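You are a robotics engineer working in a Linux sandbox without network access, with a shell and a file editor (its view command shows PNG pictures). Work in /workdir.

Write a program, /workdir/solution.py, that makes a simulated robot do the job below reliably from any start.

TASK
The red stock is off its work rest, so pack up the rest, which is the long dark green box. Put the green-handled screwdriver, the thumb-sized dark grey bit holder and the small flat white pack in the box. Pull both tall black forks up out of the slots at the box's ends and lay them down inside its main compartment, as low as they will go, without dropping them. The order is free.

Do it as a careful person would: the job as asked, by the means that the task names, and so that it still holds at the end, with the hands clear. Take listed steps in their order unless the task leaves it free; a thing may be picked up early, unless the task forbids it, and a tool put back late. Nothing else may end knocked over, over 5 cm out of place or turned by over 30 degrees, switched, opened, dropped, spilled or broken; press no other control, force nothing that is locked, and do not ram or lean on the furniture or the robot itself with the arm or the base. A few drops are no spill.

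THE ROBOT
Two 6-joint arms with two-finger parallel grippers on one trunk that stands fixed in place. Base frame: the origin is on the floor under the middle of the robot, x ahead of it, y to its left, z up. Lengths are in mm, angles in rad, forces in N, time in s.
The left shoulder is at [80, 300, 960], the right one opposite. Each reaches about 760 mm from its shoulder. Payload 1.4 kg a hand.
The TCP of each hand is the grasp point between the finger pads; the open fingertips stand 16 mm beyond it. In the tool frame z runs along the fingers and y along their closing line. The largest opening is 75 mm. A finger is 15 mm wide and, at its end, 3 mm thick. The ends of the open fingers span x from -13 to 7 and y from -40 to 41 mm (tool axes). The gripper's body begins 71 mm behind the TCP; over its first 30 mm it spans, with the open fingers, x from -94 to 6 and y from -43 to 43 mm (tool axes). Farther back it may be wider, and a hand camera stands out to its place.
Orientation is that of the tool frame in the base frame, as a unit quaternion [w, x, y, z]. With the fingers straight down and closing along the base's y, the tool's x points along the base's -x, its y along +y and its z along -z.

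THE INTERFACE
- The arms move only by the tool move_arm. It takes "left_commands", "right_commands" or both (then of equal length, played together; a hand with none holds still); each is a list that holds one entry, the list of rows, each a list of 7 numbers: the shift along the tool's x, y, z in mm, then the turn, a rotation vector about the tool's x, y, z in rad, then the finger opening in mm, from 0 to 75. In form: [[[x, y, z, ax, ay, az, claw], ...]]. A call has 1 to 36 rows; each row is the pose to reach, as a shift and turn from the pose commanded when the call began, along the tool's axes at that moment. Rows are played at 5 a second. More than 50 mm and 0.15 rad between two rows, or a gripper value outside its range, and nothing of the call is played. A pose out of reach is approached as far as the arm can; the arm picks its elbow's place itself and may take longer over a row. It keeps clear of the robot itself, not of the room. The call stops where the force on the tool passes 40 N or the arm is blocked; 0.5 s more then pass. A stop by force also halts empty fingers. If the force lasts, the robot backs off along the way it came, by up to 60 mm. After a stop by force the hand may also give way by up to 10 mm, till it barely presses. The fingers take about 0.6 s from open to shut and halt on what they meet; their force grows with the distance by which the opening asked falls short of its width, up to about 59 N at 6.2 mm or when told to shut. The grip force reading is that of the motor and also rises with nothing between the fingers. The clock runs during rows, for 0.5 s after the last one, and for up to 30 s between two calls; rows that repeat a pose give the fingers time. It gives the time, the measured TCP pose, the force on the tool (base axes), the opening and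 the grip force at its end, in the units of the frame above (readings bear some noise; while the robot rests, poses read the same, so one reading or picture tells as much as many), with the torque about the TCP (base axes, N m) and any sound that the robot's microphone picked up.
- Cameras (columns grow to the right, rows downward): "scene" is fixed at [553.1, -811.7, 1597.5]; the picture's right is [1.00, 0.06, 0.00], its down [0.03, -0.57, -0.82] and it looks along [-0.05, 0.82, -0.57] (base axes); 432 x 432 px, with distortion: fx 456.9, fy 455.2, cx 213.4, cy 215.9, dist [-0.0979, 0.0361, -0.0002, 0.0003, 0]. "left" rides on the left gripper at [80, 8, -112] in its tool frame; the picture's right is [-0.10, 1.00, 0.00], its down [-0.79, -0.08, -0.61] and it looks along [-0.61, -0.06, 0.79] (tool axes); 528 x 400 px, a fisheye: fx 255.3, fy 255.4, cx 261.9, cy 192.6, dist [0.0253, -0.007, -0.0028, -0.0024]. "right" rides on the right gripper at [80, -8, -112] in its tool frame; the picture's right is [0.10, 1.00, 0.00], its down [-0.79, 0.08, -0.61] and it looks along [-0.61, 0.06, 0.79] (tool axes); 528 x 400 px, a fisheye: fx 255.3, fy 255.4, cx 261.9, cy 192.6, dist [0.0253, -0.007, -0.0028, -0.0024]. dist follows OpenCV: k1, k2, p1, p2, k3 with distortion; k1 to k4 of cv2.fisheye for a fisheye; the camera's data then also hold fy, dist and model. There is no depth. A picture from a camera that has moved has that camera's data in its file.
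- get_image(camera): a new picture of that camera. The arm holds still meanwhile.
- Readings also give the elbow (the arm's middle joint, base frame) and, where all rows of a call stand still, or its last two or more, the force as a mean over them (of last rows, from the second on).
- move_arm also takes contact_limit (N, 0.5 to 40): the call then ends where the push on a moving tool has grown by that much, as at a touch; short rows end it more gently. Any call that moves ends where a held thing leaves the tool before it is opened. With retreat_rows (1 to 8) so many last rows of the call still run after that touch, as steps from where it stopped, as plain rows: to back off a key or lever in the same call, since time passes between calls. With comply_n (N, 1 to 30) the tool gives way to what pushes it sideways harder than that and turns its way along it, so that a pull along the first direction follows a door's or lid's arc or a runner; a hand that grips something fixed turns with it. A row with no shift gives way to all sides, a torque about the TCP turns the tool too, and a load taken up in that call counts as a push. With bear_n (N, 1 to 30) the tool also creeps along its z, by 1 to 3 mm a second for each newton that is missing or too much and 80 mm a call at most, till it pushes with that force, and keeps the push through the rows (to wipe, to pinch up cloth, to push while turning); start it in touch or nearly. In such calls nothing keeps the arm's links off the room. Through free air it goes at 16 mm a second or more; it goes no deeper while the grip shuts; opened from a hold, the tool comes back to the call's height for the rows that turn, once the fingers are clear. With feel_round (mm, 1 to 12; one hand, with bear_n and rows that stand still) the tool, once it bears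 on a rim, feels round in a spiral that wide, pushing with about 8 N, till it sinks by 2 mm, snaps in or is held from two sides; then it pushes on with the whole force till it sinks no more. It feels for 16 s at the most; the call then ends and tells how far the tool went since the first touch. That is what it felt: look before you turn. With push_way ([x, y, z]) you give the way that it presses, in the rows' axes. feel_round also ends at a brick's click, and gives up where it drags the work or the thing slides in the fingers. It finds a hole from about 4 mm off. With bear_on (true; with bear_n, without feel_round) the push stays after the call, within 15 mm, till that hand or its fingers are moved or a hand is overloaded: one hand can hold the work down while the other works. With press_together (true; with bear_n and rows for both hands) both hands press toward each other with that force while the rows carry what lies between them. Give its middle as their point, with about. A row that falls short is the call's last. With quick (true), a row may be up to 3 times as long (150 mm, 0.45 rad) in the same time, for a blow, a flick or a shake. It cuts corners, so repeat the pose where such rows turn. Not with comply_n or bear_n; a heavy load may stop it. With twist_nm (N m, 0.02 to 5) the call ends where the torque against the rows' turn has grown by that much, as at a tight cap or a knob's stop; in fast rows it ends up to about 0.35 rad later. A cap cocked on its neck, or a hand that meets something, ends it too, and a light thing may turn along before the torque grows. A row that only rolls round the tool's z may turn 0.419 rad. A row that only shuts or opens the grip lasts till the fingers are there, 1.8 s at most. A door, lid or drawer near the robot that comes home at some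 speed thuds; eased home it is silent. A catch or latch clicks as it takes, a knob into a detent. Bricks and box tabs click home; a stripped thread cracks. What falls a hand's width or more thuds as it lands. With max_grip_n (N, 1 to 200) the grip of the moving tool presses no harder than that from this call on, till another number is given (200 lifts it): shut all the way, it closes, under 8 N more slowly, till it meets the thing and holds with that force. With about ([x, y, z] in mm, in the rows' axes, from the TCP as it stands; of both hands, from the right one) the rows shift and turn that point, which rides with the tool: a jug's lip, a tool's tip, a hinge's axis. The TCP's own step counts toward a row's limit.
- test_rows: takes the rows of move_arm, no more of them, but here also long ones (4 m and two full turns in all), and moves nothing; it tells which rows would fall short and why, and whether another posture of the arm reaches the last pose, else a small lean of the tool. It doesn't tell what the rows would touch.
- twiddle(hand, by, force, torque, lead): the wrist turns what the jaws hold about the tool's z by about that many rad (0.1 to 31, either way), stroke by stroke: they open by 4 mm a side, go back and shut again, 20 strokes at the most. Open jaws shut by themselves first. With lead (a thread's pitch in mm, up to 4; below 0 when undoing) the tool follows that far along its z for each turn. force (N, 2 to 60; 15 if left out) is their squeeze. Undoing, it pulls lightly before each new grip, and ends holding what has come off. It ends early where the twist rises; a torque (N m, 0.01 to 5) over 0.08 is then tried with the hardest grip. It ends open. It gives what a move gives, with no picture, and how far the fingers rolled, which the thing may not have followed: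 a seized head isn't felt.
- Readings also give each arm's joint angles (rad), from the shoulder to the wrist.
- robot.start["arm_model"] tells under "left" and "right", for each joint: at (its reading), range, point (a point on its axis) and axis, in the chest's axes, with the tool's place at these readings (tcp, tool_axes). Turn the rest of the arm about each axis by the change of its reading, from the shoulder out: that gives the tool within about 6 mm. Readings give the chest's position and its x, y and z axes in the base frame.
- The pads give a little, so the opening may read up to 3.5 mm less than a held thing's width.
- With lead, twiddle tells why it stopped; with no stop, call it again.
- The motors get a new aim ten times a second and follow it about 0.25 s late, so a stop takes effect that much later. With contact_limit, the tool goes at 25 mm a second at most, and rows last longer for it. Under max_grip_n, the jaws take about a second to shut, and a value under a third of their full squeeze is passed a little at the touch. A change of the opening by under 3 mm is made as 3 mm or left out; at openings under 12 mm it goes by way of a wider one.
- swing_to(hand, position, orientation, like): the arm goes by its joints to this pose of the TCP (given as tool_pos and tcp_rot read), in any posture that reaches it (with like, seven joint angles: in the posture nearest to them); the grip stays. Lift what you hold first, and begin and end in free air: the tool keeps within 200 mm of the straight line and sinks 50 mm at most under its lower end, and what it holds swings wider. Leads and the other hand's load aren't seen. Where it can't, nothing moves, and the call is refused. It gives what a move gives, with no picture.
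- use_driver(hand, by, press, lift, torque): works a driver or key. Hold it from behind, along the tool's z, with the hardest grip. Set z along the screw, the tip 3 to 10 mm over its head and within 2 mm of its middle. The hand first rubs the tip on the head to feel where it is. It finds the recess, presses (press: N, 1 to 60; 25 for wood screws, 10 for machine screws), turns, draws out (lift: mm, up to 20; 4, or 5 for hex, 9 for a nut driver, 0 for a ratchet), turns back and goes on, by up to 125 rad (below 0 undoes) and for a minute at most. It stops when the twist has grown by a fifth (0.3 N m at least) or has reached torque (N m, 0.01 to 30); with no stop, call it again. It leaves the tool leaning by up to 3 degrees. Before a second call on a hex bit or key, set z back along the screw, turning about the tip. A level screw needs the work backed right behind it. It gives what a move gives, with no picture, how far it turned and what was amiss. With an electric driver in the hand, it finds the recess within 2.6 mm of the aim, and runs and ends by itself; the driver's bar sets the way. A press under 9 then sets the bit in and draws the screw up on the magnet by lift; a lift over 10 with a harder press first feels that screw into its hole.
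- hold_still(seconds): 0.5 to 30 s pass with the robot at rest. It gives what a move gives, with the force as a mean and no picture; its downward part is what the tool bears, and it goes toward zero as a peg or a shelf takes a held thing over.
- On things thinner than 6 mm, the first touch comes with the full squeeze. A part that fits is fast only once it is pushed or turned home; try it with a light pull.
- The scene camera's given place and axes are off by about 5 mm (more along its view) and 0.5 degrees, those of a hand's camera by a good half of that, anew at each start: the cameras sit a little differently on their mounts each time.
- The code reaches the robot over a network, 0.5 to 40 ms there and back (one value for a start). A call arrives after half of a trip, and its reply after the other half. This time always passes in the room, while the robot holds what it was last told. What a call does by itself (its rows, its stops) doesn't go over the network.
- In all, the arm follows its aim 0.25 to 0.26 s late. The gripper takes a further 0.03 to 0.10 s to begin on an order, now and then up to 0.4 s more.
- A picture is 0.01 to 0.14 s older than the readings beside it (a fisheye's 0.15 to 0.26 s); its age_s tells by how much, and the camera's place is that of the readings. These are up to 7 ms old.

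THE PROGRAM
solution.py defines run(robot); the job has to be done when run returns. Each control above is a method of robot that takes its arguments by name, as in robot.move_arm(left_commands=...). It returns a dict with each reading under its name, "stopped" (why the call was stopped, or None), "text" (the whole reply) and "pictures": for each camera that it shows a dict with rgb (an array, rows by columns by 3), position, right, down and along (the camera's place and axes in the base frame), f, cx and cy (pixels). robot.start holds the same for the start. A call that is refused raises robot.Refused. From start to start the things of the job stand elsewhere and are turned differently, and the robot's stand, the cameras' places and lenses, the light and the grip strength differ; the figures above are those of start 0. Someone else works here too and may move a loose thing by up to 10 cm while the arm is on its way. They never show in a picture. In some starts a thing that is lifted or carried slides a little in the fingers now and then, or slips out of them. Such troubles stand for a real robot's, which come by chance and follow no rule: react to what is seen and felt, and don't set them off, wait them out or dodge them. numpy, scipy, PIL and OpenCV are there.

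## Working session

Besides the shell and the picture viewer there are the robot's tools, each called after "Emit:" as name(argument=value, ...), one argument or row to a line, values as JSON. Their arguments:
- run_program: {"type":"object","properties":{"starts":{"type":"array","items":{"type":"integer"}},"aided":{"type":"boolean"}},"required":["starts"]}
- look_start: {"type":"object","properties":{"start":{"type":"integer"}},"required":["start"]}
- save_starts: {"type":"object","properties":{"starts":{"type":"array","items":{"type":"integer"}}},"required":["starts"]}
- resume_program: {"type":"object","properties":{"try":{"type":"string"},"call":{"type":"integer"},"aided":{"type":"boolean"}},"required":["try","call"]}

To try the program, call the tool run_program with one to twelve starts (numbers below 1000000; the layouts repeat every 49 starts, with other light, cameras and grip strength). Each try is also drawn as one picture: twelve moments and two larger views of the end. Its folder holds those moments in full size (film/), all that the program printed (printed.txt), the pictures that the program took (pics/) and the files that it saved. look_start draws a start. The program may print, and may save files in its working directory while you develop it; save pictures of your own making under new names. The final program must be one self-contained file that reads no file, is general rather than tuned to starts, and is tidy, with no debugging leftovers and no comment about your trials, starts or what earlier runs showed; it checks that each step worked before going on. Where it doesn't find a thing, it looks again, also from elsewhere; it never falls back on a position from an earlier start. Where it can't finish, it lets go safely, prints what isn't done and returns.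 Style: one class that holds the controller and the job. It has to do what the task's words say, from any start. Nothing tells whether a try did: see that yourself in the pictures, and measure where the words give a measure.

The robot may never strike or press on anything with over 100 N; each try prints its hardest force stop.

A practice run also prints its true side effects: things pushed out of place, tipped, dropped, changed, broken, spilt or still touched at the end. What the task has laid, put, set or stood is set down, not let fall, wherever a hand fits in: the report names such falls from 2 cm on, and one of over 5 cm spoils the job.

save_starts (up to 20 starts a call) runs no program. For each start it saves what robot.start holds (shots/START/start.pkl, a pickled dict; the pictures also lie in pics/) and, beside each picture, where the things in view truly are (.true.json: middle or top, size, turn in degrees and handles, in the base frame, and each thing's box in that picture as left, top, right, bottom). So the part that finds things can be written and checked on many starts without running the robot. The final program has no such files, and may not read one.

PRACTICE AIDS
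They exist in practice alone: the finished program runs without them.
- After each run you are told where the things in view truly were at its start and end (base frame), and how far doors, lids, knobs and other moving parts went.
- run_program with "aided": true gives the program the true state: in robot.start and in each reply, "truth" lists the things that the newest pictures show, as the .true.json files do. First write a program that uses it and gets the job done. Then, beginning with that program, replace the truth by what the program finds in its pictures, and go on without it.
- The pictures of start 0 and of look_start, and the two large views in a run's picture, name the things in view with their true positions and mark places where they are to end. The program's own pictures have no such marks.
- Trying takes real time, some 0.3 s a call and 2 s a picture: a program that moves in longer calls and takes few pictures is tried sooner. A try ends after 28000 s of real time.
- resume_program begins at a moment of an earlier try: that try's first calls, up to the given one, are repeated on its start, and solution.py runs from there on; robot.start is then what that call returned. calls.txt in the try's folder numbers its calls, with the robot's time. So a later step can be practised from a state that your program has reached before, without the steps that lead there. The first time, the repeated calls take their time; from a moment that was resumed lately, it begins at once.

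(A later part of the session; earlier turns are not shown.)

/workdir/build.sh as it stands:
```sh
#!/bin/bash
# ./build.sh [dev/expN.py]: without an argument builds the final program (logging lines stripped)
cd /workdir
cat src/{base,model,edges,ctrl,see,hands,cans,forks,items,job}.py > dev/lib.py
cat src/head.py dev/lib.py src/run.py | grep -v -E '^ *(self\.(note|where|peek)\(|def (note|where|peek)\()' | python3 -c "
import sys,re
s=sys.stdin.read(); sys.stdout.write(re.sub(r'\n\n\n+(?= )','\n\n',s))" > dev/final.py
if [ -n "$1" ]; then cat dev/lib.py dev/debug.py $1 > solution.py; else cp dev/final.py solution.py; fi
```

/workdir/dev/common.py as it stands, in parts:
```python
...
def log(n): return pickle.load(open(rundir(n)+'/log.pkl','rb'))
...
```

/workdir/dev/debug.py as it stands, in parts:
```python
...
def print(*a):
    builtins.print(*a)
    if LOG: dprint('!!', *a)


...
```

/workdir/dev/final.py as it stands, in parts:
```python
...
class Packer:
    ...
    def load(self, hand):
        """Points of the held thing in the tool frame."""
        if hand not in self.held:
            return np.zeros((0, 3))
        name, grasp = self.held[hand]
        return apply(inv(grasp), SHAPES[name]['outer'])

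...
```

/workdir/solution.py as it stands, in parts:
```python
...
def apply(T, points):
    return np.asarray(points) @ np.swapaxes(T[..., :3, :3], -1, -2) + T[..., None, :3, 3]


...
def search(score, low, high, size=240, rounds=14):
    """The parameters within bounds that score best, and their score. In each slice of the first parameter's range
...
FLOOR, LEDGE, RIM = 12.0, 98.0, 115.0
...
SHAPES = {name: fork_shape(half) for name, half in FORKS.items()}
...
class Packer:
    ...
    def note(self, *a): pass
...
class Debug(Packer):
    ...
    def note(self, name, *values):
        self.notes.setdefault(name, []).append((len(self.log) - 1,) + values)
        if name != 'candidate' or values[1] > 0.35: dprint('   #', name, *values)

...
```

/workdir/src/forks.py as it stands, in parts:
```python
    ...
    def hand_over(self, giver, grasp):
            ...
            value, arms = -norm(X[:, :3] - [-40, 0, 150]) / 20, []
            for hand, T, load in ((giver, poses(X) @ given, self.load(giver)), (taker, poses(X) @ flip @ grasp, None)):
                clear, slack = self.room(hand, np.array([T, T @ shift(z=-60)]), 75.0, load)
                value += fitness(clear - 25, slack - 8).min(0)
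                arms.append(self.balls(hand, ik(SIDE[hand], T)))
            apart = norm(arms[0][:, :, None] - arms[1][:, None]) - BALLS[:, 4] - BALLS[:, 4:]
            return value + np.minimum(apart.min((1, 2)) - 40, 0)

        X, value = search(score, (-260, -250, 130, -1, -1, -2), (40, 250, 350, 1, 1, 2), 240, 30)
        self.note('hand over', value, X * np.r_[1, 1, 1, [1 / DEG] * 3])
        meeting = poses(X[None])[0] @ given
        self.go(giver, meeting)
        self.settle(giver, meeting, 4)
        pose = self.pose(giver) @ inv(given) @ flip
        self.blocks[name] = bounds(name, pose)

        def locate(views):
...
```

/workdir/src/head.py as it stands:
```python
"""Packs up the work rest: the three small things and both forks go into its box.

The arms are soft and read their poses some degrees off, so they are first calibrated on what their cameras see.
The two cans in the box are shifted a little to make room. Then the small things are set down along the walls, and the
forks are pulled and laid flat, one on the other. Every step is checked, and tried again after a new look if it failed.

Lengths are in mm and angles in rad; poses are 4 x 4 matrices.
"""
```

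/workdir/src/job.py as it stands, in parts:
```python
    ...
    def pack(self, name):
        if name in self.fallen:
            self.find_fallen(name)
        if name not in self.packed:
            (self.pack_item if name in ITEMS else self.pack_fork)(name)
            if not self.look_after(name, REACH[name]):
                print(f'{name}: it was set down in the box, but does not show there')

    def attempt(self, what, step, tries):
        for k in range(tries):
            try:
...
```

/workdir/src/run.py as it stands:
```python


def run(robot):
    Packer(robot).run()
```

Emit:
run_program(
  starts=[139,143,144,145,148,141,158,184],
  aided=true,
)

```text
start 139: the program ran to its end; ended at 1051 s after 520 calls; force stops 0; side effects: none; picture: runs/024_start139/film.png
truly, at the start (base frame, mm): green hex driver middle [421.0, 286.0, 911.0], turned -90.0 degrees; green range box middle [680.0, 110.0, 957.0], turned -90.0 degrees; grey bit holder middle [519.0, -26.0, 926.0], turned 90.0 degrees; white patch pack middle [443.0, 93.0, 925.0], turned 121.0 degrees; narrow rest fork middle [678.0, -150.0, 1065.0], turned -90.0 degrees; wide rest fork middle [678.0, 363.0, 1059.0], turned -90.0 degrees; yellow rag middle [490.0, 565.0, 946.0], its own corners [[479.0, 496.0, 933.0], [476.0, 615.0, 902.0], [509.0, 614.0, 901.0], [538.0, 538.0, 972.0]], 42% lying open; bore solvent bottle middle [500.0, 550.0, 940.0], turned -90.0 degrees; top tool unit drawer middle [612.0, 515.0, 779.0], slid to 0.0 (shut 0.0, open 475.0); right counter cupboard door middle [414.0, -382.0, 511.0], turned to 0.0 degrees (shut 0.0, open 108.0); steel parts tray middle [700.0, -370.0, 909.0], turned -94.0 degrees; job card middle [672.0, 680.0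, 900.0], its own corners [[631.0, 741.0, 900.0], [637.0, 615.0, 900.0], [713.0, 619.0, 900.0], [707.0, 745.0, 900.0]], 100% lying open; second tool unit drawer middle [612.0, 515.0, 635.0], slid to 0.0 (shut 0.0, open 475.0)
truly, at the end (base frame, mm): green hex driver middle [775.0, 6.0, 923.0], turned 4.0 degrees; green range box middle [680.0, 110.0, 957.0], turned -90.0 degrees; grey bit holder middle [611.0, 258.0, 938.0], turned 88.0 degrees; white patch pack middle [619.0, 202.0, 937.0], turned -180.0 degrees; narrow rest fork middle [716.0, 5.0, 949.0], turned 133.0 degrees; wide rest fork middle [709.0, 1.0, 924.0], turned -54.0 degrees; yellow rag middle [490.0, 565.0, 946.0], its own corners [[479.0, 496.0, 933.0], [476.0, 615.0, 902.0], [509.0, 614.0, 901.0], [538.0, 538.0, 972.0]], 42% lying open; bore solvent bottle middle [500.0, 550.0, 940.0], turned -90.0 degrees
truly, parts that move: top tool unit drawer slides from 0 (shut) to 475 (open) mm: 0 at the start, 0 to 0 on the way, 0 at the end; right counter cupboard door turns from 0 (shut) to 108 (open) degrees: 0 at the start, 0 to 0 on the way, 0 at the end; second tool unit drawer slides from 0 (shut) to 475 (open) mm: 0 at the start, 0 to 0 on the way, 0 at the end; oil spray button slides from 0 (shut) to 3 (open) mm: -0 at the start, -0 to -0 on the way, -0 at the end; left counter cupboard door turns from 0 (shut) to 108 (open) degrees: 0 at the start, 0 to 0 on the way, 0 at the end
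All is packed.
tops [[912.0, 937.0], [937.0, 962.0]] 1477 s real

start 143: the program ran to its end; ended at 1019 s after 521 calls; force stops 0; side effects: none; picture: runs/024_start143/film.png
truly, at the start (base frame, mm): green hex driver middle [422.0, 289.0, 911.0], turned -96.0 degrees; green range box middle [680.0, 110.0, 957.0], turned -90.0 degrees; grey bit holder middle [389.0, 226.0, 926.0], turned 174.0 degrees; white patch pack middle [413.0, 68.0, 925.0], turned -8.0 degrees; narrow rest fork middle [678.0, -150.0, 1065.0], turned -90.0 degrees; wide rest fork middle [678.0, 363.0, 1059.0], turned -90.0 degrees; yellow rag middle [490.0, 565.0, 946.0], its own corners [[479.0, 496.0, 933.0], [476.0, 615.0, 902.0], [509.0, 614.0, 901.0], [538.0, 538.0, 972.0]], 42% lying open; top tool unit drawer middle [612.0, 515.0, 779.0], slid to 0.0 (shut 0.0, open 475.0); right counter cupboard door middle [414.0, -382.0, 511.0], turned to 0.0 degrees (shut 0.0, open 108.0); steel parts tray middle [700.0, -370.0, 909.0], turned -94.0 degrees; job card middle [672.0, 680.0, 900.0], its own corners [[631.0, 741.0, 900.0], [637.0, 615.0, 900.0], [713.0, 619.0, 900.0], [707.0, 745.0, 900.0]], 100% lying open; second tool unit drawer middle [612.0, 515.0, 635.0], slid to 0.0 (shut 0.0, open 475.0)
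truly, at the end (base frame, mm): green hex driver middle [775.0, -17.0, 923.0], turned 3.0 degrees; green range box middle [680.0, 110.0, 957.0], turned -90.0 degrees; grey bit holder middle [620.0, 256.0, 938.0], turned -114.0 degrees; white patch pack middle [621.0, 216.0, 937.0], turned 91.0 degrees; narrow rest fork middle [719.0, 3.0, 949.0], turned 128.0 degrees; wide rest fork middle [707.0, -1.0, 924.0], turned -50.0 degrees; yellow rag middle [490.0, 565.0, 946.0], its own corners [[479.0, 496.0, 933.0], [476.0, 615.0, 902.0], [509.0, 614.0, 901.0], [538.0, 538.0, 972.0]], 42% lying open; bore solvent bottle middle [500.0, 550.0, 940.0], turned -90.0 degrees
truly, parts that move: top tool unit drawer slides from 0 (shut) to 475 (open) mm: 0 at the start, 0 to 0 on the way, 0 at the end; right counter cupboard door turns from 0 (shut) to 108 (open) degrees: 0 at the start, 0 to 0 on the way, 0 at the end; second tool unit drawer slides from 0 (shut) to 475 (open) mm: 0 at the start, 0 to 0 on the way, 0 at the end; oil spray button slides from 0 (shut) to 3 (open) mm: -0 at the start, -0 to -0 on the way, -0 at the end; left counter cupboard door turns from 0 (shut) to 108 (open) degrees: 0 at the start, 0 to 0 on the way, 0 at the end
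All is packed.
tops [[912.0, 937.0], [937.0, 962.0]] 1498 s real

start 144: the program ran to its end; ended at 1031 s after 526 calls; force stops 0; side effects: none; picture: runs/024_start144/film.png
truly, at the start (base frame, mm): green hex driver middle [421.0, 286.0, 911.0], turned -90.0 degrees; green range box middle [680.0, 110.0, 957.0], turned -90.0 degrees; grey bit holder middle [450.0, 45.0, 926.0], turned 160.0 degrees; white patch pack middle [490.0, -14.0, 925.0], turned -104.0 degrees; narrow rest fork middle [678.0, -150.0, 1065.0], turned -90.0 degrees; wide rest fork middle [678.0, 363.0, 1059.0], turned -90.0 degrees; yellow rag middle [490.0, 565.0, 946.0], its own corners [[479.0, 496.0, 933.0], [476.0, 615.0, 902.0], [509.0, 614.0, 901.0], [538.0, 538.0, 972.0]], 42% lying open; bore solvent bottle middle [500.0, 550.0, 940.0], turned -90.0 degrees; top tool unit drawer middle [612.0, 515.0, 779.0], slid to 0.0 (shut 0.0, open 475.0); job card middle [672.0, 680.0, 900.0], its own corners [[631.0, 741.0, 900.0], [637.0, 615.0, 900.0], [713.0, 619.0, 900.0], [707.0, 745.0, 900.0]], 100% lying open; right counter cupboard door middle [414.0, -382.0, 511.0], turned to 0.0 degrees (shut 0.0, open 108.0); steel parts tray middle [700.0, -370.0, 909.0], turned -94.0 degrees; second tool unit drawer middle [612.0, 515.0, 635.0], slid to 0.0 (shut 0.0, open 475.0)
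truly, at the end (base frame, mm): green hex driver middle [773.0, -26.0, 923.0], turned 4.0 degrees; green range box middle [680.0, 110.0, 957.0], turned -90.0 degrees; grey bit holder middle [624.0, 258.0, 938.0], turned -122.0 degrees; white patch pack middle [622.0, 219.0, 937.0], turned -90.0 degrees; narrow rest fork middle [711.0, 3.0, 949.0], turned 119.0 degrees; wide rest fork middle [704.0, -2.0, 924.0], turned -62.0 degrees; yellow rag middle [490.0, 565.0, 946.0], its own corners [[479.0, 496.0, 933.0], [476.0, 615.0, 902.0], [509.0, 614.0, 901.0], [538.0, 538.0, 972.0]], 42% lying open; bore solvent bottle middle [500.0, 550.0, 940.0], turned -90.0 degrees
truly, parts that move: top tool unit drawer slides from 0 (shut) to 475 (open) mm: 0 at the start, 0 to 0 on the way, 0 at the end; right counter cupboard door turns from 0 (shut) to 108 (open) degrees: 0 at the start, 0 to 0 on the way, 0 at the end; second tool unit drawer slides from 0 (shut) to 475 (open) mm: 0 at the start, 0 to 0 on the way, 0 at the end; oil spray button slides from 0 (shut) to 3 (open) mm: -0 at the start, -0 to -0 on the way, -0 at the end; left counter cupboard door turns from 0 (shut) to 108 (open) degrees: 0 at the start, 0 to 0 on the way, 0 at the end
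All is packed.
tops [[912.0, 937.0], [937.0, 962.0]] 1447 s real

start 145: the program ran to its end; ended at 963 s after 483 calls; force stops 0; side effects: none; picture: runs/024_start145/film.png
truly, at the start (base frame, mm): green hex driver middle [421.0, 286.0, 911.0], turned -90.0 degrees; green range box middle [680.0, 110.0, 957.0], turned -90.0 degrees; grey bit holder middle [407.0, 89.0, 926.0], turned 40.0 degrees; white patch pack middle [492.0, 23.0, 925.0], turned -179.0 degrees; narrow rest fork middle [678.0, -150.0, 1065.0], turned -90.0 degrees; wide rest fork middle [678.0, 363.0, 1059.0], turned -90.0 degrees; yellow rag middle [490.0, 565.0, 946.0], its own corners [[479.0, 496.0, 933.0], [476.0, 615.0, 902.0], [509.0, 614.0, 901.0], [538.0, 538.0, 972.0]], 42% lying open; bore solvent bottle middle [500.0, 550.0, 940.0], turned -90.0 degrees; top tool unit drawer middle [612.0, 515.0, 779.0], slid to 0.0 (shut 0.0, open 475.0); right counter cupboard door middle [414.0, -382.0, 511.0], turned to 0.0 degrees (shut 0.0, open 108.0); steel parts tray middle [700.0, -370.0, 909.0], turned -94.0 degrees; job card middle [672.0, 680.0, 900.0], its own corners [[631.0, 741.0, 900.0], [637.0, 615.0, 900.0], [713.0, 619.0, 900.0], [707.0, 745.0, 900.0]], 100% lying open; second tool unit drawer middle [612.0, 515.0, 635.0], slid to 0.0 (shut 0.0, open 475.0)
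truly, at the end (base frame, mm): green hex driver middle [774.0, 48.0, 923.0], turned 0.0 degrees; green range box middle [680.0, 110.0, 957.0], turned -90.0 degrees; grey bit holder middle [611.0, 255.0, 938.0], turned 70.0 degrees; white patch pack middle [621.0, 190.0, 937.0], turned -94.0 degrees; narrow rest fork middle [718.0, 2.0, 949.0], turned 161.0 degrees; wide rest fork middle [698.0, -4.0, 924.0], turned -36.0 degrees; yellow rag middle [490.0, 565.0, 946.0], its own corners [[479.0, 496.0, 933.0], [476.0, 615.0, 902.0], [509.0, 614.0, 901.0], [538.0, 538.0, 972.0]], 42% lying open; bore solvent bottle middle [500.0, 550.0, 940.0], turned -90.0 degrees
truly, parts that move: top tool unit drawer slides from 0 (shut) to 475 (open) mm: 0 at the start, 0 to 0 on the way, 0 at the end; right counter cupboard door turns from 0 (shut) to 108 (open) degrees: 0 at the start, 0 to 0 on the way, 0 at the end; second tool unit drawer slides from 0 (shut) to 475 (open) mm: 0 at the start, 0 to 0 on the way, 0 at the end; oil spray button slides from 0 (shut) to 3 (open) mm: -0 at the start, -0 to -0 on the way, -0 at the end; left counter cupboard door turns from 0 (shut) to 108 (open) degrees: 0 at the start, 0 to 0 on the way, 0 at the end
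All is packed.
tops [[912.0, 937.0], [937.0, 962.0]] 1396 s real

start 148: the program ran to its end; ended at 912 s after 450 calls; force stops 0; side effects: none; picture: runs/024_start148/film.png
truly, at the start (base frame, mm): green hex driver middle [421.0, 336.0, 911.0], turned -90.0 degrees; green range box middle [680.0, 160.0, 957.0], turned -90.0 degrees; grey bit holder middle [452.0, 165.0, 926.0], turned 88.0 degrees; white patch pack middle [462.0, -62.0, 925.0], turned -24.0 degrees; narrow rest fork middle [678.0, -100.0, 1065.0], turned -90.0 degrees; wide rest fork middle [678.0, 413.0, 1059.0], turned -90.0 degrees; yellow rag middle [490.0, 615.0, 946.0], its own corners [[479.0, 546.0, 933.0], [476.0, 665.0, 902.0], [509.0, 664.0, 901.0], [538.0, 588.0, 972.0]], 42% lying open; top tool unit drawer middle [612.0, 565.0, 779.0], slid to 0.0 (shut 0.0, open 475.0); right counter cupboard door middle [414.0, -332.0, 511.0], turned to 0.0 degrees (shut 0.0, open 108.0); steel parts tray middle [700.0, -320.0, 909.0], turned -94.0 degrees; red rifle stock middle [559.0, -692.0, 923.0], turned -90.0 degrees; second tool unit drawer middle [612.0, 565.0, 635.0], slid to 0.0 (shut 0.0, open 475.0); barrelled rifle action middle [452.0, -797.0, 919.0], turned -90.0 degrees; job card middle [672.0, 730.0, 900.0], its own corners [[631.0, 791.0, 900.0], [637.0, 665.0, 900.0], [713.0, 669.0, 900.0], [707.0, 795.0, 900.0]], 100% lying open
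truly, at the end (base frame, mm): green hex driver middle [773.0, 91.0, 923.0], turned 178.0 degrees; green range box middle [680.0, 160.0, 957.0], turned -90.0 degrees; grey bit holder middle [612.0, 276.0, 938.0], turned 32.0 degrees; white patch pack middle [608.0, 194.0, 937.0], turned -1.0 degrees; narrow rest fork middle [725.0, 52.0, 949.0], turned 169.0 degrees; wide rest fork middle [700.0, 41.0, 924.0], turned -30.0 degrees; yellow rag middle [490.0, 615.0, 946.0], its own corners [[479.0, 546.0, 933.0], [476.0, 665.0, 902.0], [509.0, 664.0, 901.0], [538.0, 588.0, 972.0]], 42% lying open; bore solvent bottle middle [500.0, 600.0, 940.0], turned -90.0 degrees; barrelled rifle action middle [452.0, -797.0, 919.0], turned -90.0 degrees
truly, parts that move: top tool unit drawer slides from 0 (shut) to 475 (open) mm: 0 at the start, 0 to 0 on the way, 0 at the end; right counter cupboard door turns from 0 (shut) to 108 (open) degrees: 0 at the start, 0 to 0 on the way, 0 at the end; second tool unit drawer slides from 0 (shut) to 475 (open) mm: 0 at the start, 0 to 0 on the way, 0 at the end; oil spray button slides from 0 (shut) to 3 (open) mm: -0 at the start, -0 to -0 on the way, -0 at the end; left counter cupboard door turns from 0 (shut) to 108 (open) degrees: 0 at the start, 0 to 0 on the way, 0 at the end
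All is packed.
tops [[912.0, 937.0], [937.0, 962.0]] 1282 s real

start 141: the program ran to its end; ended at 1264 s after 660 calls; force stops 0; side effects: none; picture: runs/024_start141/film.png
truly, at the start (base frame, mm): green hex driver middle [371.0, 136.0, 911.0], turned -90.0 degrees; green range box middle [630.0, -40.0, 957.0], turned -90.0 degrees; grey bit holder middle [449.0, 65.0, 926.0], turned 47.0 degrees; white patch pack middle [351.0, -137.0, 925.0], turned -150.0 degrees; narrow rest fork middle [628.0, -300.0, 1065.0], turned -90.0 degrees; wide rest fork middle [628.0, 213.0, 1059.0], turned -90.0 degrees; yellow rag middle [440.0, 415.0, 946.0], its own corners [[429.0, 346.0, 933.0], [426.0, 465.0, 902.0], [459.0, 464.0, 901.0], [488.0, 388.0, 972.0]], 42% lying open; bore solvent bottle middle [450.0, 400.0, 940.0], turned -90.0 degrees; top tool unit drawer middle [562.0, 365.0, 779.0], slid to 0.0 (shut 0.0, open 475.0); gun oil spray can middle [634.0, 76.0, 942.0], turned -3.0 degrees; job card middle [622.0, 530.0, 900.0], its own corners [[581.0, 591.0, 900.0], [587.0, 465.0, 900.0], [663.0, 469.0, 900.0], [657.0, 595.0, 900.0]], 100% lying open; steel parts tray middle [650.0, -520.0, 909.0], turned -94.0 degrees
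truly, at the end (base frame, mm): green hex driver middle [725.0, -132.0, 923.0], turned -178.0 degrees; green range box middle [630.0, -39.0, 957.0], turned -90.0 degrees; grey bit holder middle [569.0, 106.0, 938.0], turned 46.0 degrees; white patch pack middle [581.0, 38.0, 937.0], turned -82.0 degrees; narrow rest fork middle [662.0, -142.0, 949.0], turned -89.0 degrees; wide rest fork middle [661.0, -145.0, 924.0], turned 84.0 degrees; yellow rag middle [440.0, 415.0, 946.0], its own corners [[429.0, 346.0, 933.0], [426.0, 465.0, 902.0], [459.0, 464.0, 901.0], [488.0, 388.0, 972.0]], 42% lying open; bore solvent bottle middle [450.0, 400.0, 940.0], turned -90.0 degrees
truly, parts that move: top tool unit drawer slides from 0 (shut) to 475 (open) mm: 0 at the start, 0 to 0 on the way, 0 at the end; oil spray button slides from 0 (shut) to 3 (open) mm: -0 at the start, -0 to -0 on the way, -0 at the end; second tool unit drawer slides from 0 (shut) to 475 (open) mm: 0 at the start, 0 to 0 on the way, 0 at the end; left counter cupboard door turns from 0 (shut) to 108 (open) degrees: 0 at the start, 0 to 0 on the way, 0 at the end
making room: the right arm does not reach that far
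All is packed.
tops [[912.0, 937.0], [937.0, 962.0]] 1770 s real

start 158: the program ran to its end; ended at 983 s after 491 calls; force stops 0; side effects: none; picture: runs/024_start158/film.png
truly, at the start (base frame, mm): green hex driver middle [421.0, 86.0, 911.0], turned -90.0 degrees; green range box middle [680.0, -90.0, 957.0], turned -90.0 degrees; grey bit holder middle [444.0, 8.0, 926.0], turned 32.0 degrees; white patch pack middle [416.0, -195.0, 925.0], turned 172.0 degrees; narrow rest fork middle [678.0, -350.0, 1065.0], turned -90.0 degrees; wide rest fork middle [678.0, 163.0, 1059.0], turned -90.0 degrees; yellow rag middle [490.0, 365.0, 946.0], its own corners [[479.0, 296.0, 933.0], [476.0, 415.0, 902.0], [509.0, 414.0, 901.0], [538.0, 338.0, 972.0]], 42% lying open; bore solvent bottle middle [500.0, 350.0, 940.0], turned -90.0 degrees; top tool unit drawer middle [612.0, 315.0, 779.0], slid to 0.0 (shut 0.0, open 475.0); second tool unit drawer middle [612.0, 315.0, 635.0], slid to 0.0 (shut 0.0, open 475.0); left counter cupboard door middle [414.0, -186.0, 511.0], turned to 0.0 degrees (shut 0.0, open 108.0); job card middle [672.0, 480.0, 900.0], its own corners [[631.0, 541.0, 900.0], [637.0, 415.0, 900.0], [713.0, 419.0, 900.0], [707.0, 545.0, 900.0]], 100% lying open; white degreaser can middle [698.0, -93.0, 938.0], turned -64.0 degrees
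truly, at the end (base frame, mm): green hex driver middle [783.0, -228.0, 923.0], turned -180.0 degrees; green range box middle [687.0, -91.0, 957.0], turned -89.0 degrees; grey bit holder middle [628.0, 54.0, 938.0], turned 87.0 degrees; white patch pack middle [630.0, -62.0, 937.0], turned -173.0 degrees; narrow rest fork middle [723.0, -204.0, 949.0], turned -114.0 degrees; wide rest fork middle [706.0, -210.0, 924.0], turned 61.0 degrees; yellow rag middle [490.0, 365.0, 946.0], its own corners [[479.0, 296.0, 933.0], [476.0, 415.0, 902.0], [509.0, 414.0, 901.0], [538.0, 338.0, 972.0]], 42% lying open; bore solvent bottle middle [500.0, 350.0, 940.0], turned -90.0 degrees
truly, parts that move: top tool unit drawer slides from 0 (shut) to 475 (open) mm: 0 at the start, 0 to 0 on the way, 0 at the end; second tool unit drawer slides from 0 (shut) to 475 (open) mm: 0 at the start, 0 to 0 on the way, 0 at the end; left counter cupboard door turns from 0 (shut) to 108 (open) degrees: 0 at the start, 0 to 0 on the way, 0 at the end; oil spray button slides from 0 (shut) to 3 (open) mm: -0 at the start, -0 to -0 on the way, -0 at the end
narrow fork: the box has moved
All is packed.
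tops [[912.0, 937.0], [937.0, 962.0]] 1465 s real

start 184: the program ran to its end; ended at 1235 s after 618 calls; force stops 0; side effects: none; picture: runs/024_start184/film.png
truly, at the start (base frame, mm): green hex driver middle [421.0, 186.0, 911.0], turned -90.0 degrees; green range box middle [680.0, 10.0, 957.0], turned -90.0 degrees; grey bit holder middle [477.0, 121.0, 926.0], turned 105.0 degrees; white patch pack middle [444.0, -33.0, 925.0], turned -37.0 degrees; narrow rest fork middle [678.0, -250.0, 1065.0], turned -90.0 degrees; wide rest fork middle [678.0, 263.0, 1059.0], turned -90.0 degrees; bore solvent bottle middle [500.0, 450.0, 940.0], turned -90.0 degrees; yellow rag middle [490.0, 465.0, 946.0], its own corners [[479.0, 396.0, 933.0], [476.0, 515.0, 902.0], [509.0, 514.0, 901.0], [538.0, 438.0, 972.0]], 42% lying open; top tool unit drawer middle [612.0, 415.0, 779.0], slid to 0.0 (shut 0.0, open 475.0); second tool unit drawer middle [612.0, 415.0, 635.0], slid to 0.0 (shut 0.0, open 475.0); gun oil spray can middle [684.0, 126.0, 942.0], turned -3.0 degrees; steel parts tray middle [700.0, -470.0, 909.0], turned -94.0 degrees; right counter cupboard door middle [414.0, -482.0, 511.0], turned to 0.0 degrees (shut 0.0, open 108.0); left counter cupboard door middle [414.0, -86.0, 511.0], turned to 0.0 degrees (shut 0.0, open 108.0)
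truly, at the end (base frame, mm): green hex driver middle [774.0, -69.0, 923.0], turned -174.0 degrees; green range box middle [682.0, 10.0, 957.0], turned -90.0 degrees; grey bit holder middle [625.0, 152.0, 938.0], turned 97.0 degrees; white patch pack middle [626.0, 105.0, 937.0], turned -1.0 degrees; narrow rest fork middle [721.0, -105.0, 955.0], turned -14.0 degrees; wide rest fork middle [697.0, -108.0, 924.0], turned 133.0 degrees; yellow rag middle [490.0, 465.0, 946.0], its own corners [[479.0, 396.0, 933.0], [476.0, 515.0, 902.0], [509.0, 514.0, 901.0], [538.0, 438.0, 972.0]], 42% lying open; bore solvent bottle middle [500.0, 450.0, 940.0], turned -90.0 degrees
truly, parts that move: top tool unit drawer slides from 0 (shut) to 475 (open) mm: 0 at the start, 0 to 0 on the way, 0 at the end; second tool unit drawer slides from 0 (shut) to 475 (open) mm: 0 at the start, 0 to 0 on the way, 0 at the end; right counter cupboard door turns from 0 (shut) to 108 (open) degrees: 0 at the start, 0 to 0 on the way, 0 at the end; left counter cupboard door turns from 0 (shut) to 108 (open) degrees: 0 at the start, 0 to 0 on the way, 0 at the end; oil spray button slides from 0 (shut) to 3 (open) mm: -0 at the start, -0 to -0 on the way, -0 at the end
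All is packed.
tops [[912.0, 937.0], [935.0, 975.0]] 1708 s real
```

```bash
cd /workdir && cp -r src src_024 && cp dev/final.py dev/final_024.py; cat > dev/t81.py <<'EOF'
from common import *
import sys
np.set_printoptions(precision=0,suppress=True)
for d in sorted(glob.glob('/workdir/runs/%s*'%sys.argv[1])):
    L=pickle.load(open(d+'/log.pkl','rb')); T=[(i,t) for i,l in enumerate(L) for t in (l[2].get('truth') or [])]
    B=np.array(next(t for _,t in T if 'range box' in t['name'])['centre'])*[1,1,0]+[0,0,900]
    out=[]
    for n,p0,y0 in (('white degreaser',(18,-3),-64),('gun oil',(4,116),-3)):
        i,t=[x for x in T if n in x[1]['name']][-1]; p=(np.array(t['centre'])-B)[:2]
        out.append('%s call %d/%d shift %.0f turn %.0f'%(n[-9:],i,len(L),np.hypot(*(p-p0)),(t['yaw']-y0+90)%180-90))
    box=[(i,tuple(t['centre'][:2])) for i,t in T if 'range box' in t['name']]; box=[b for a,b in zip(box,box[1:]) if a[1]!=b[1]]
    print(d[-12:],B[:2],*out,'box',box,sep=' | ')
EOF
cd dev && python3 t81.py 024; cd ..; grep -B12 -A3 "does not reach" runs/024_start141/debug.txt | cut -c1-170; grep "# room" runs/024_*/debug.txt | awk '{printf "%s short %.0f gap %.0f left %.0f turn %.0f\n", substr($1,10,8),$4,$5,$6,$7}'
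```

```text
024_start139 | [680. 110.] | degreaser call 519/521 shift 39 turn -16 | gun oil call 519/521 shift 36 turn 0 | box | []
024_start141 | [630. -40.] | degreaser call 659/661 shift 42 turn -14 | gun oil call 659/661 shift 38 turn -1 | box | [(619, (630.0, -39.0))]
024_start143 | [680. 110.] | degreaser call 520/522 shift 38 turn -17 | gun oil call 520/522 shift 38 turn -1 | box | []
024_start144 | [680. 110.] | degreaser call 525/527 shift 39 turn -14 | gun oil call 525/527 shift 37 turn 0 | box | []
024_start145 | [680. 110.] | degreaser call 482/484 shift 36 turn -18 | gun oil call 482/484 shift 35 turn -1 | box | []
024_start148 | [680. 160.] | degreaser call 449/451 shift 36 turn -20 | gun oil call 449/451 shift 36 turn -1 | box | []
024_start158 | [680. -90.] | degreaser call 490/492 shift 36 turn -16 | gun oil call 490/492 shift 38 turn 2 | box | [(409, (682.0, -90.0)), (410, (686.0, -91.0)), (411, (687.0, -91.0))]
024_start184 | [680.  10.] | degreaser call 617/619 shift 34 turn -10 | gun oil call 617/619 shift 33 turn 1 | box | [(546, (682.0, 10.0))]
   # look after degreaser 0.5454545454545454 [10.8 25.1 38. ] [1.  0.3 0. ]
   = white degreaser can  [ 4. 32. 38.] {'yaw': 104.0, 'tilt': 90, 'foot_top_z': [908.0, 968.0]}
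   = degreaser cap        [54. 44. 38.] {'yaw': 104.0, 'tilt': 90, 'foot_top_z': [908.0, 968.0]}
   # room 16.82373799648647 11.26311115687178 10.059550791126753 10.53316008118151
   # tool right -0.0028578506216895504 [  0.4   0.5   2.  -40.3  -0.5]
191  637s r n 3 at [-38.3 -23.9 140.6] q [ 16.  44.  43.  59.  79. 100.] F [0.7, 0.1, 0.1] w 0.0 39.9  
192  639s r n 3 at [-38.1 -56.7 151.7] q [13. 45. 36. 66. 79. 95.] F [-3.8, -0.6, -1.9] w 0.0 40.8  
193  640s get_image {'camera': 'scene'}
   # check box 0.3937007874015748 [-0.3  0.4  0.  -0.   0.   0. ]
194  641s hold_still {'seconds': 0.7}
195  643s get_image {'camera': 'right'}
   # refind degreaser 0.3333333333333333 [16.9  0.5 -0.2 -0.  -0.  -0.7]
!! making room: the right arm does not reach that far
196  644s l n 3 at [-401.1  427.2  264.9] q [-25. -25.  85.  80.  90.  -0.] F [1.2, -0.4, -0.3] w 74.6 0.1  
197  649s r n 19 at [-372.3 -352.8  268.2] q [-25. -24.  84.  80.  91.   0.] F [2.0, 1.3, 1.9] w 0.0 39.9  
198  651s r n 3 at [-374.4 -352.8  267.1] q [-25. -24.  84.  81.  91.  -0.] F [0.6, -0.1, 0.1] w 75.0 0.0  
start139 short 49 gap 38 left 37 turn 0
start139 short 26 gap 24 left 22 turn 8
start139 short 17 gap 18 left 16 turn 12
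start139 short 6 gap 11 left 6 turn 13
start139 short -0 gap 5 left 4 turn 17
start141 short 48 gap 35 left 34 turn 0
start141 short 28 gap 17 left 16 turn 2
start141 short 18 gap 10 left 8 turn 8
start141 short 17 gap 11 left 10 turn 11
start141 short 14 gap 8 left 6 turn 11
start141 short 15 gap 10 left 9 turn 12
start141 short 13 gap 8 left 6 turn 11
start141 short 14 gap 8 left 7 turn 11
start141 short 7 gap 6 left 5 turn 14
start143 short 46 gap 41 left 33 turn 0
start143 short 20 gap 17 left 9 turn 3
start143 short 13 gap 14 left 6 turn 8
start143 short 8 gap 13 left 5 turn 11
start143 short 1 gap 10 left 3 turn 17
start144 short 46 gap 37 left 33 turn 0
start144 short 27 gap 22 left 18 turn 4
start144 short 16 gap 11 left 7 turn 5
start144 short 17 gap 14 left 9 turn 7
start144 short 2 gap 3 left -2 turn 12
start145 short 45 gap 39 left 33 turn 0
start145 short 30 gap 28 left 22 turn 4
start145 short 14 gap 19 left 14 turn 13
start145 short -2 gap 7 left 3 turn 18
start148 short 46 gap 40 left 34 turn 0
start148 short 25 gap 26 left 19 turn 7
start148 short 6 gap 15 left 13 turn 21
start158 short 37 gap 39 left 30 turn 10
start158 short 17 gap 19 left 15 turn 10
start158 short 4 gap 12 left 9 turn 18
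start184 short 46 gap 35 left 36 turn 0
start184 short 32 gap 22 left 22 turn 3
start184 short 25 gap 16 left 16 turn 4
start184 short 16 gap 10 left 10 turn 8
start184 short 16 gap 10 left 9 turn 8
```

```bash
cd /workdir && awk '$1>=392 && $1<=420 && $2 ~ /s$/ {p=1} $1>420 && $2 ~ /s$/ {p=0} p' runs/024_start158/debug.txt | cut -c1-190; grep "# cal" runs/024_start158/debug.txt | cut -c1-260
```

```text
392 1140s get_image {'camera': 'right'}
393 1141s get_image {'camera': 'scene'}
   # held 0.4444444444444444 [ 3.5 -0.1 -4.7  0.5  0.8  0.3]
   # release wide fork right 1.0 -69.13719121611571 [  1.2  50.6  29.5 -28.   35.1  12.4   5.4  22.8   1.9] [[   5.  -120.    24.5]]
   # release wide fork right -1.0 -65.75274405222544 [  4.5 147.7  41.8  38.1  40.7   4.   22.6  22.9   4.9] [[  20.  -105.    24.5]]
394 1170s r n 20 at [-28.8   6.4 222.1] q [11. 36. 65. -2. 58. 20.] F [7.8, 0.8, 0.8] w 24.6 51.0  
395 1175s r n 19 at [-23.8 -20.8 170.9] q [ 12.  33.  72.  14.  84. 104.] F [5.8, 1.4, 0.0] w 24.6 50.9  
396 1176s hold_still {'seconds': 0.7}
397 1177s get_image {'camera': 'right'}
398 1178s get_image {'camera': 'scene'}
   # check box 0.47280334728033474 [-0.8 -0.  -0.  -0.  -0.  -0. ]
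   # held 0.328125 [ 0.5  0.2  1.6  0.2 -0.1  0.2]
399 1180s r n 3 at [-21.1 -27.9 172.2] q [ 12.  33.  72.  14.  84. 103.] F [3.4, 0.5, 0.2] w 24.6 50.6  
400 1181s r n 4 at [-15.1 -27.5 165.1] q [ 11.  35.  72.  12.  83. 103.] F [1.5, 1.1, 0.0] w 24.6 50.9  
401 1183s r n 5 at [ -9.1 -29.5 145.7] q [ 11.  37.  73.  10.  83. 103.] F [-3.3, -0.1, -1.0] w 24.6 50.6  
402 1184s r n 3 at [ -5.  -32.  138.8] q [ 11.  38.  73.   9.  84. 103.] F [-2.6, 0.3, 0.5] w 24.6 51.5  
403 1186s r n 4 at [  1.1 -35.4 126. ] q [ 11.  39.  74.   6.  86. 103.] F [-6.0, -0.8, -0.7] w 24.6 51.0  
404 1188s r n 4 at [  5.5 -40.4 111.5] q [ 11.  40.  74.   6.  89. 101.] F [-6.7, -1.6, -1.9] w 24.6 51.0  
405 1190s r n 5 at [  9.1 -41.7 105.7] q [ 12.  42.  70.  11.  91. 100.] F [-4.7, -1.6, -2.1] w 24.6 50.8  
406 1191s r n 5 at [  9.7 -44.2  93.4] q [ 12.  44.  66.  15.  93. 100.] F [-6.4, -2.7, -3.1] w 24.6 50.5  
407 1197s r n 5 at [ 12.4 -41.5  82.5] q [12. 46. 63. 18. 93. 97.] F [-6.5, -2.1, -2.4] w 24.6 50.7  
408 1200s r n 6 at [ 16.8 -44.2  82.6] q [11. 50. 53. 26. 88. 94.] F [-10.3, -0.5, 0.0] w 24.6 51.2  
409 1202s r n 3 at [ 19.  -44.3  81.5] q [10. 51. 52. 27. 88. 94.] F [-11.6, -0.5, -0.2] w 24.6 50.9  
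410 1204s r n 3 at [ 22.9 -45.5  81.4] q [10. 51. 53. 24. 87. 94.] F [-1.7, 0.9, 2.8] w 24.6 50.6  
411 1205s r n 3 at [ 23.1 -45.4  79.4] q [10. 51. 53. 24. 87. 94.] F [-0.4, 1.7, 4.0] w 24.6 50.8  
   # lowered 7.191069981237417
   = narrow rest fork     [   3. -259.  165.] {'yaw': -89.0, 'tilt': 0, 'foot_top_z': [950.0, 1181.0]}
   = wide rest fork       [  44. -103.   69.] {'yaw': 4.0, 'tilt': 90, 'foot_top_z': [923.0, 1014.0]}
412 1209s r n 7 at [ 21.1 -51.5  79.3] q [ 9. 53. 50. 28. 83. 95.] F [-4.6, 1.2, 3.3] w 24.6 51.0  
413 1213s r n 8 at [ 18.9 -55.4  68.6] q [ 7. 54. 48. 30. 79. 98.] F [4.0, 1.2, 3.3] w 26.2 10.4  
414 1216s r n 8 at [  8.1 -59.6  60.4] q [  6.  56.  46.  37.  74. 100.] F [-7.8, -0.3, 0.9] w 36.4 3.6  
415 1219s r n 6 at [ -1.5 -62.   51.4] q [ 5. 58. 43. 42. 71. 99.] F [-6.5, 0.8, 1.2] w 49.0 4.8  
416 1221s r n 7 at [-11.5 -63.1  44.7] q [  4.  61.  39.  48.  65. 102.] F [-8.4, 0.4, -1.3] w 61.7 1.7  
417 1223s r n 5 at [-18.2 -68.1  37.8] q [  2.  64.  33.  54.  60. 102.] F [-11.1, -0.9, -1.7] w 72.5 0.0  
418 1224s r n 4 at [-13.6 -65.6  40.2] q [  3.  65.  32.  53.  60. 102.] F [12.8, -0.4, 0.8] w 72.5 0.1  
419 1226s r n 3 at [-14.4 -65.6  41.2] q [  3.  64.  34.  52.  60. 102.] F [7.5, 0.1, 1.2] w 72.5 0.1  
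420 1227s r n 2 at [-12.9 -66.6  55.6] q [  3.  63.  33.  52.  61. 101.] F [3.8, -0.5, 0.9] w 72.5 0.1  
   # cal 0.5033277870216306 [683.1 -85.8 896.5  -0.    0.    0. ] {'left': array([-0.1,  0. ,  1.4,  0. ,  1.2, -1.9, -2.4, -0.6, -1.1]), 'right': array([ 0.7,  0.1,  1.3, -1.3,  1.2, -2. ,  4. , -0.5,  5.9]), 'scene': array([0., 0., 0., 0., 0., 0., 0., 0., 0.
```

View /workdir/runs/024_start158/film.png

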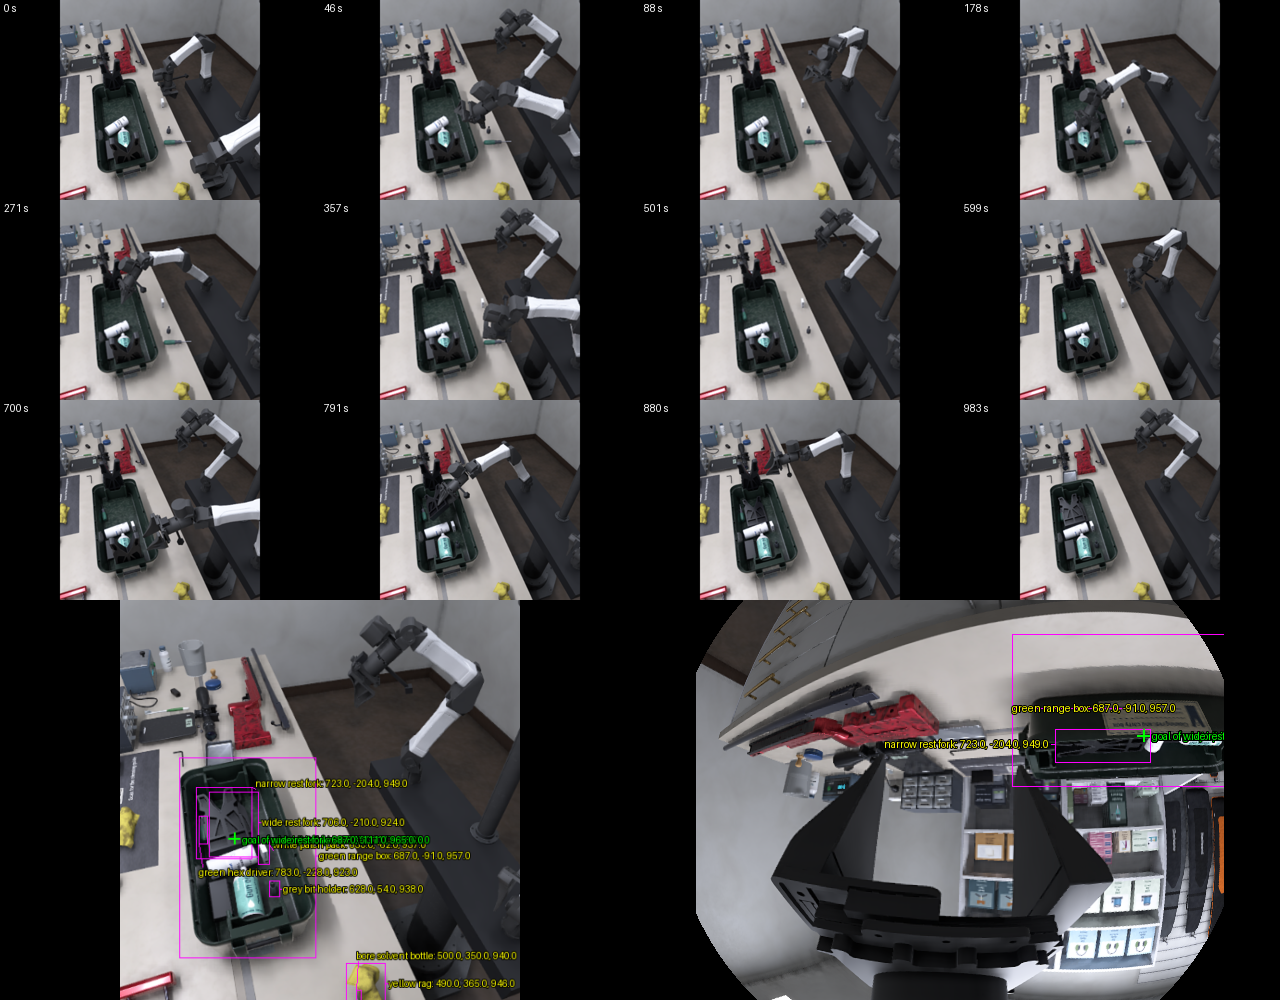

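```bash
cd /workdir && ./build.sh && python3 -c "import solution; print('ok')" && diff <(cat dev/lib.py) solution.py | grep '^[<>]' | cut -c1-90 | head -60; grep -n -i -E "truth|open\(|pickle|debug|start [0-9]|trial|note\(|where\('" solution.py; grep -c "^class " solution.py; grep -n "#" solution.py | cut -c1-150
```

```text
ok
> """Packs up the work rest: the three small things and both forks go into its box.
> 
> The arms are soft and read their poses some degrees off, so they are first calibrated on
> The two cans in the box are shifted a little to make room. Then the small things are set
> forks are pulled and laid flat, one on the other. Every step is checked, and tried again
> 
> Lengths are in mm and angles in rad; poses are 4 x 4 matrices.
> """
<     def note(self, *a): pass
<     def peek(self, *a): pass
<     def where(self, *a): pass
< 
<         self.note('box', share, to_twist(self.box))
<         self.note('check box', share, to_twist(inv(self.box) @ box))
<         self.note('cal', share, to_twist(self.box), {k: np.r_[e[:6] / DEG, e[6:9]] for k
<         self.note('cans', {k: (T[:3, 3], np.arctan2(T[1, 2], T[0, 2]) / DEG) for k, T in
<                 self.note('candidate', name, round(share, 2), (inv(self.box) @ spot)[:2,
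<         self.note('refind', name, share, to_twist(inv(before) @ pose) * [1, 1, 1, 57.3, 
<             self.note('look after', name, share, bounds(name, seen)[0][:3, 3], seen[:3, 
<             self.where(name.replace('screw', '').replace(' fork', ' rest').replace('oil 
<         self.note('lowered', miss)
<         self.note('aside', _, X)
<         self.note('tool', hand, found[hand][1], found[hand][0])
<         self.where('can')
<         self.where('can')
<             self.note('room', short, gap, left('degreaser'), turned / DEG)
<         self.note('release', name, hand, way, value, X * np.r_[1, 1, 1, [1 / DEG] * 6], 
<         self.note('back in slot', share)
<             self.note('slot', _, to_twist(inv(self.box) @ box))
<         self.note('held', _, to_twist(inv(self.pose(hand)) @ pose) * np.r_[1, 1, 1, [1 /
<         self.note('hand over', value, X * np.r_[1, 1, 1, [1 / DEG] * 3])
<             self.note('offered', _, to_twist(inv(pose) @ seen) * np.r_[1, 1, 1, [1 / DEG
<         self.where('fork')
<         self.note('item', name, hand, value, X * [57.3, 57.3, 57.3, 1, 1, 1, 1, 57.3, 57
> 
> 
> def run(robot):
>     Packer(robot).run()
1
184:# The hand in the tool frame. A finger's y is counted from its pad.
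203:# The box about the middle of its base: x across, y along it.
217:# Half outlines of the forks: across, and up from the foot.
235:# The cans that are kept in the box: radius along their length.
238:CAN_SHIFT, CAN_TURN = 38.0, 21 * DEG  # the most that a can is moved and turned
240:# The small things about their middles.
244:# Where each may be held along its length.
246:# Where they may go, across and along the box, best first: beside its walls, out of the forks' way.
250:# How far from the planned place a thing may come to rest: along itself, sideways and in turn.
253:GIVE = {'degreaser': (0, 5), 'screwdriver': (4, 0)}  # how far a fork wedges these round things aside
254:# The strip of bench between the robot and the box.
519:# Likely errors: of the joint readings and of a camera on its mount, and the joints' play from move to move.
524:GRAZE = 7.5  # bench and floor count as this much lower, since a fingertip may graze them
540:        self.lag = {hand: np.zeros(6) for hand in SIDE}  # how far friction makes each joint trail its command
541:        self.lead = {hand: np.zeros(6) for hand in SIDE}  # how far each is commanded ahead to bear the load
543:        self.held = {}  # by hand: the name of what it holds and the tool's pose in that thing's frame
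544:        self.box = self.site = np.eye(4)  # where the box is, and where it was at first
545:        self.standing = dict(SLOTS)  # the forks still in their slots, in the box frame
546:        self.blocks = {}  # other obstacles by name: pose and half sizes
547:        self.lying = {}  # the small things that were seen on the bench
548:        self.packed = {}  # the things that lie in the box, in its frame
549:        self.kept = {}  # where the cans lay in it at first
550:        self.fallen = {}  # where things were when they slipped out of the fingers, in its frame
551:        self.snags = Counter()  # how often each thing was held back on its way down
555:    # Moving
669:                self.standing[name] = SLOTS[name]  # until it is seen not to have dropped back
676:    # Keeping clear
768:        trees = [[start]], [[goal]]  # chains of vias that can be reached from either end
781:    # Seeing
1027:            return pose  # the hand itself hides it
1065:    # Taking and putting
1143:    # Making room
1238:    # The forks
1428:    # The small things
1461:                # Short of the far wall it has to roll there, so the lower finger should make a ramp for it.
1526:    # The job
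```

```bash
cd /workdir && python3 - <<'EOF'
def sub(f,a,b):
    s=open(f).read(); assert s.count(a)==1,(f,a,s.count(a)); open(f,'w').write(s.replace(a,b))
sub('src/forks.py',"X, value = search(score, (-260","X, _ = search(score, (-260")
sub('src/forks.py',"self.note('hand over', value,","self.note('hand over', _,")
sub('src/job.py',"""but does not show there')
""","""but does not show there')
            elif apply(self.packed[name], SHAPES[name]['outer'])[:, 2].max() > RIM:
                print(f'{name}: it is in the box, but not all below the rim')
""")
EOF
./build.sh && python3 -c "import solution; print('ok')" && md5sum solution.py && tail -92 solution.py
```

```text
ok
a94540351a73759a886710e46a5ca104  solution.py
            self.find_items(name)
            plan = self.choose_item_plan(name, self.lying[name])
        self.move_item(name, plan)
        self.packed[name] = plan['rest']
        self.map_box()
        self.withdraw(plan['hand'])

    # The job

    def survey(self):
        """Finds the box, calibrates the arms and finds what is kept in the box."""
        self.find_box()
        self.blocks = {'strip': (self.box @ shift(-220), np.array([85, 400, 55])),
                       'left end': (self.box @ shift(0, 700), np.array([300, 350, 100])),
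                       'right end': (self.box @ shift(0, -750), np.array([300, 350, 100]))}
        for hand in SIDE:
            self.grip(hand, 75)
            self.play(hand, [shift(-15, 0, max(BENCH + 110 - self.pose(hand)[2, 3], 0)) @ self.pose(hand)])
        self.park('right')
        views = self.calibrate()
        self.site = self.box
        self.find_cans([view for view, eye in zip(views, inv(self.box) @ self.eyes(views)) if eye[0, 3] > -340])
        self.kept = dict(self.packed)

    def recover(self):
        """Gets both hands into free air after a step has failed, and forgets where loose things were seen."""
        for hand in sorted(SIDE, key=lambda hand: hand in self.held):
            name = self.held.get(hand, [None])[0]
            self.blocks.pop(name, None)
            if name in CANS:
                self.release(hand, 75)
            if self.room(hand, self.pose(hand), self.width(hand), self.load(hand))[0] < 15:
                self.withdraw(hand, 2)
            if hand not in self.held:
                self.park(hand)
                self.grip(hand, 75)
        self.lying = {name: pose for name, pose in self.lying.items() if self.holder(name)}

    def find_fallen(self, name):
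        """Looks whether what has slipped out of the fingers is back in its slot, or has come to lie in the box."""
        pose, reach = self.fallen[name], (100, 100, np.pi)
        guesses = [pose] if rounded(*pose[:2, 3], 133, 292, 50) < 0 else []
        if name in FORKS:
            if self.in_slot(name):
                return
            del self.standing[name]
            guesses = [rests[costs.argmin()] for rests, costs in (self.resting_places(name, way) for way in (1, -1))]
            reach = 40, 60, 0.3
        for guess in guesses:
            self.packed[name] = guess
            if self.look_after(name, reach):
                return
            del self.packed[name]
            self.map_box()

    def pack(self, name):
        if name in self.fallen:
            self.find_fallen(name)
        if name not in self.packed:
            (self.pack_item if name in ITEMS else self.pack_fork)(name)
            if not self.look_after(name, REACH[name]):
                print(f'{name}: it was set down in the box, but does not show there')
            elif apply(self.packed[name], SHAPES[name]['outer'])[:, 2].max() > RIM:
                print(f'{name}: it is in the box, but not all below the rim')

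    def attempt(self, what, step, tries):
        for k in range(tries):
            try:
                if k:
                    self.recover()
                step()
                return True
            except (RuntimeError, self.robot.Refused, ValueError, cv2.error) as trouble:
                print(f'{what}: {trouble}')
        return False

    def run(self):
        names = [*ITEMS, *FORKS]
        if self.attempt('survey', self.survey, 3):
            self.attempt('making room', self.make_room, 4)
            for name in names:
                if not self.attempt(name, lambda: self.pack(name), 6) and self.holder(name):
                    if not self.attempt(name, lambda: self.set_aside(name), 3):
                        break
            for hand in SIDE:
                self.attempt(f'{hand} arm', lambda: self.park(hand), 3)
        left_out = [name for name in names if name not in self.packed]
        print('Not packed: ' + ', '.join(left_out) if left_out else 'All is packed.')


def run(robot):
    Packer(robot).run()
```

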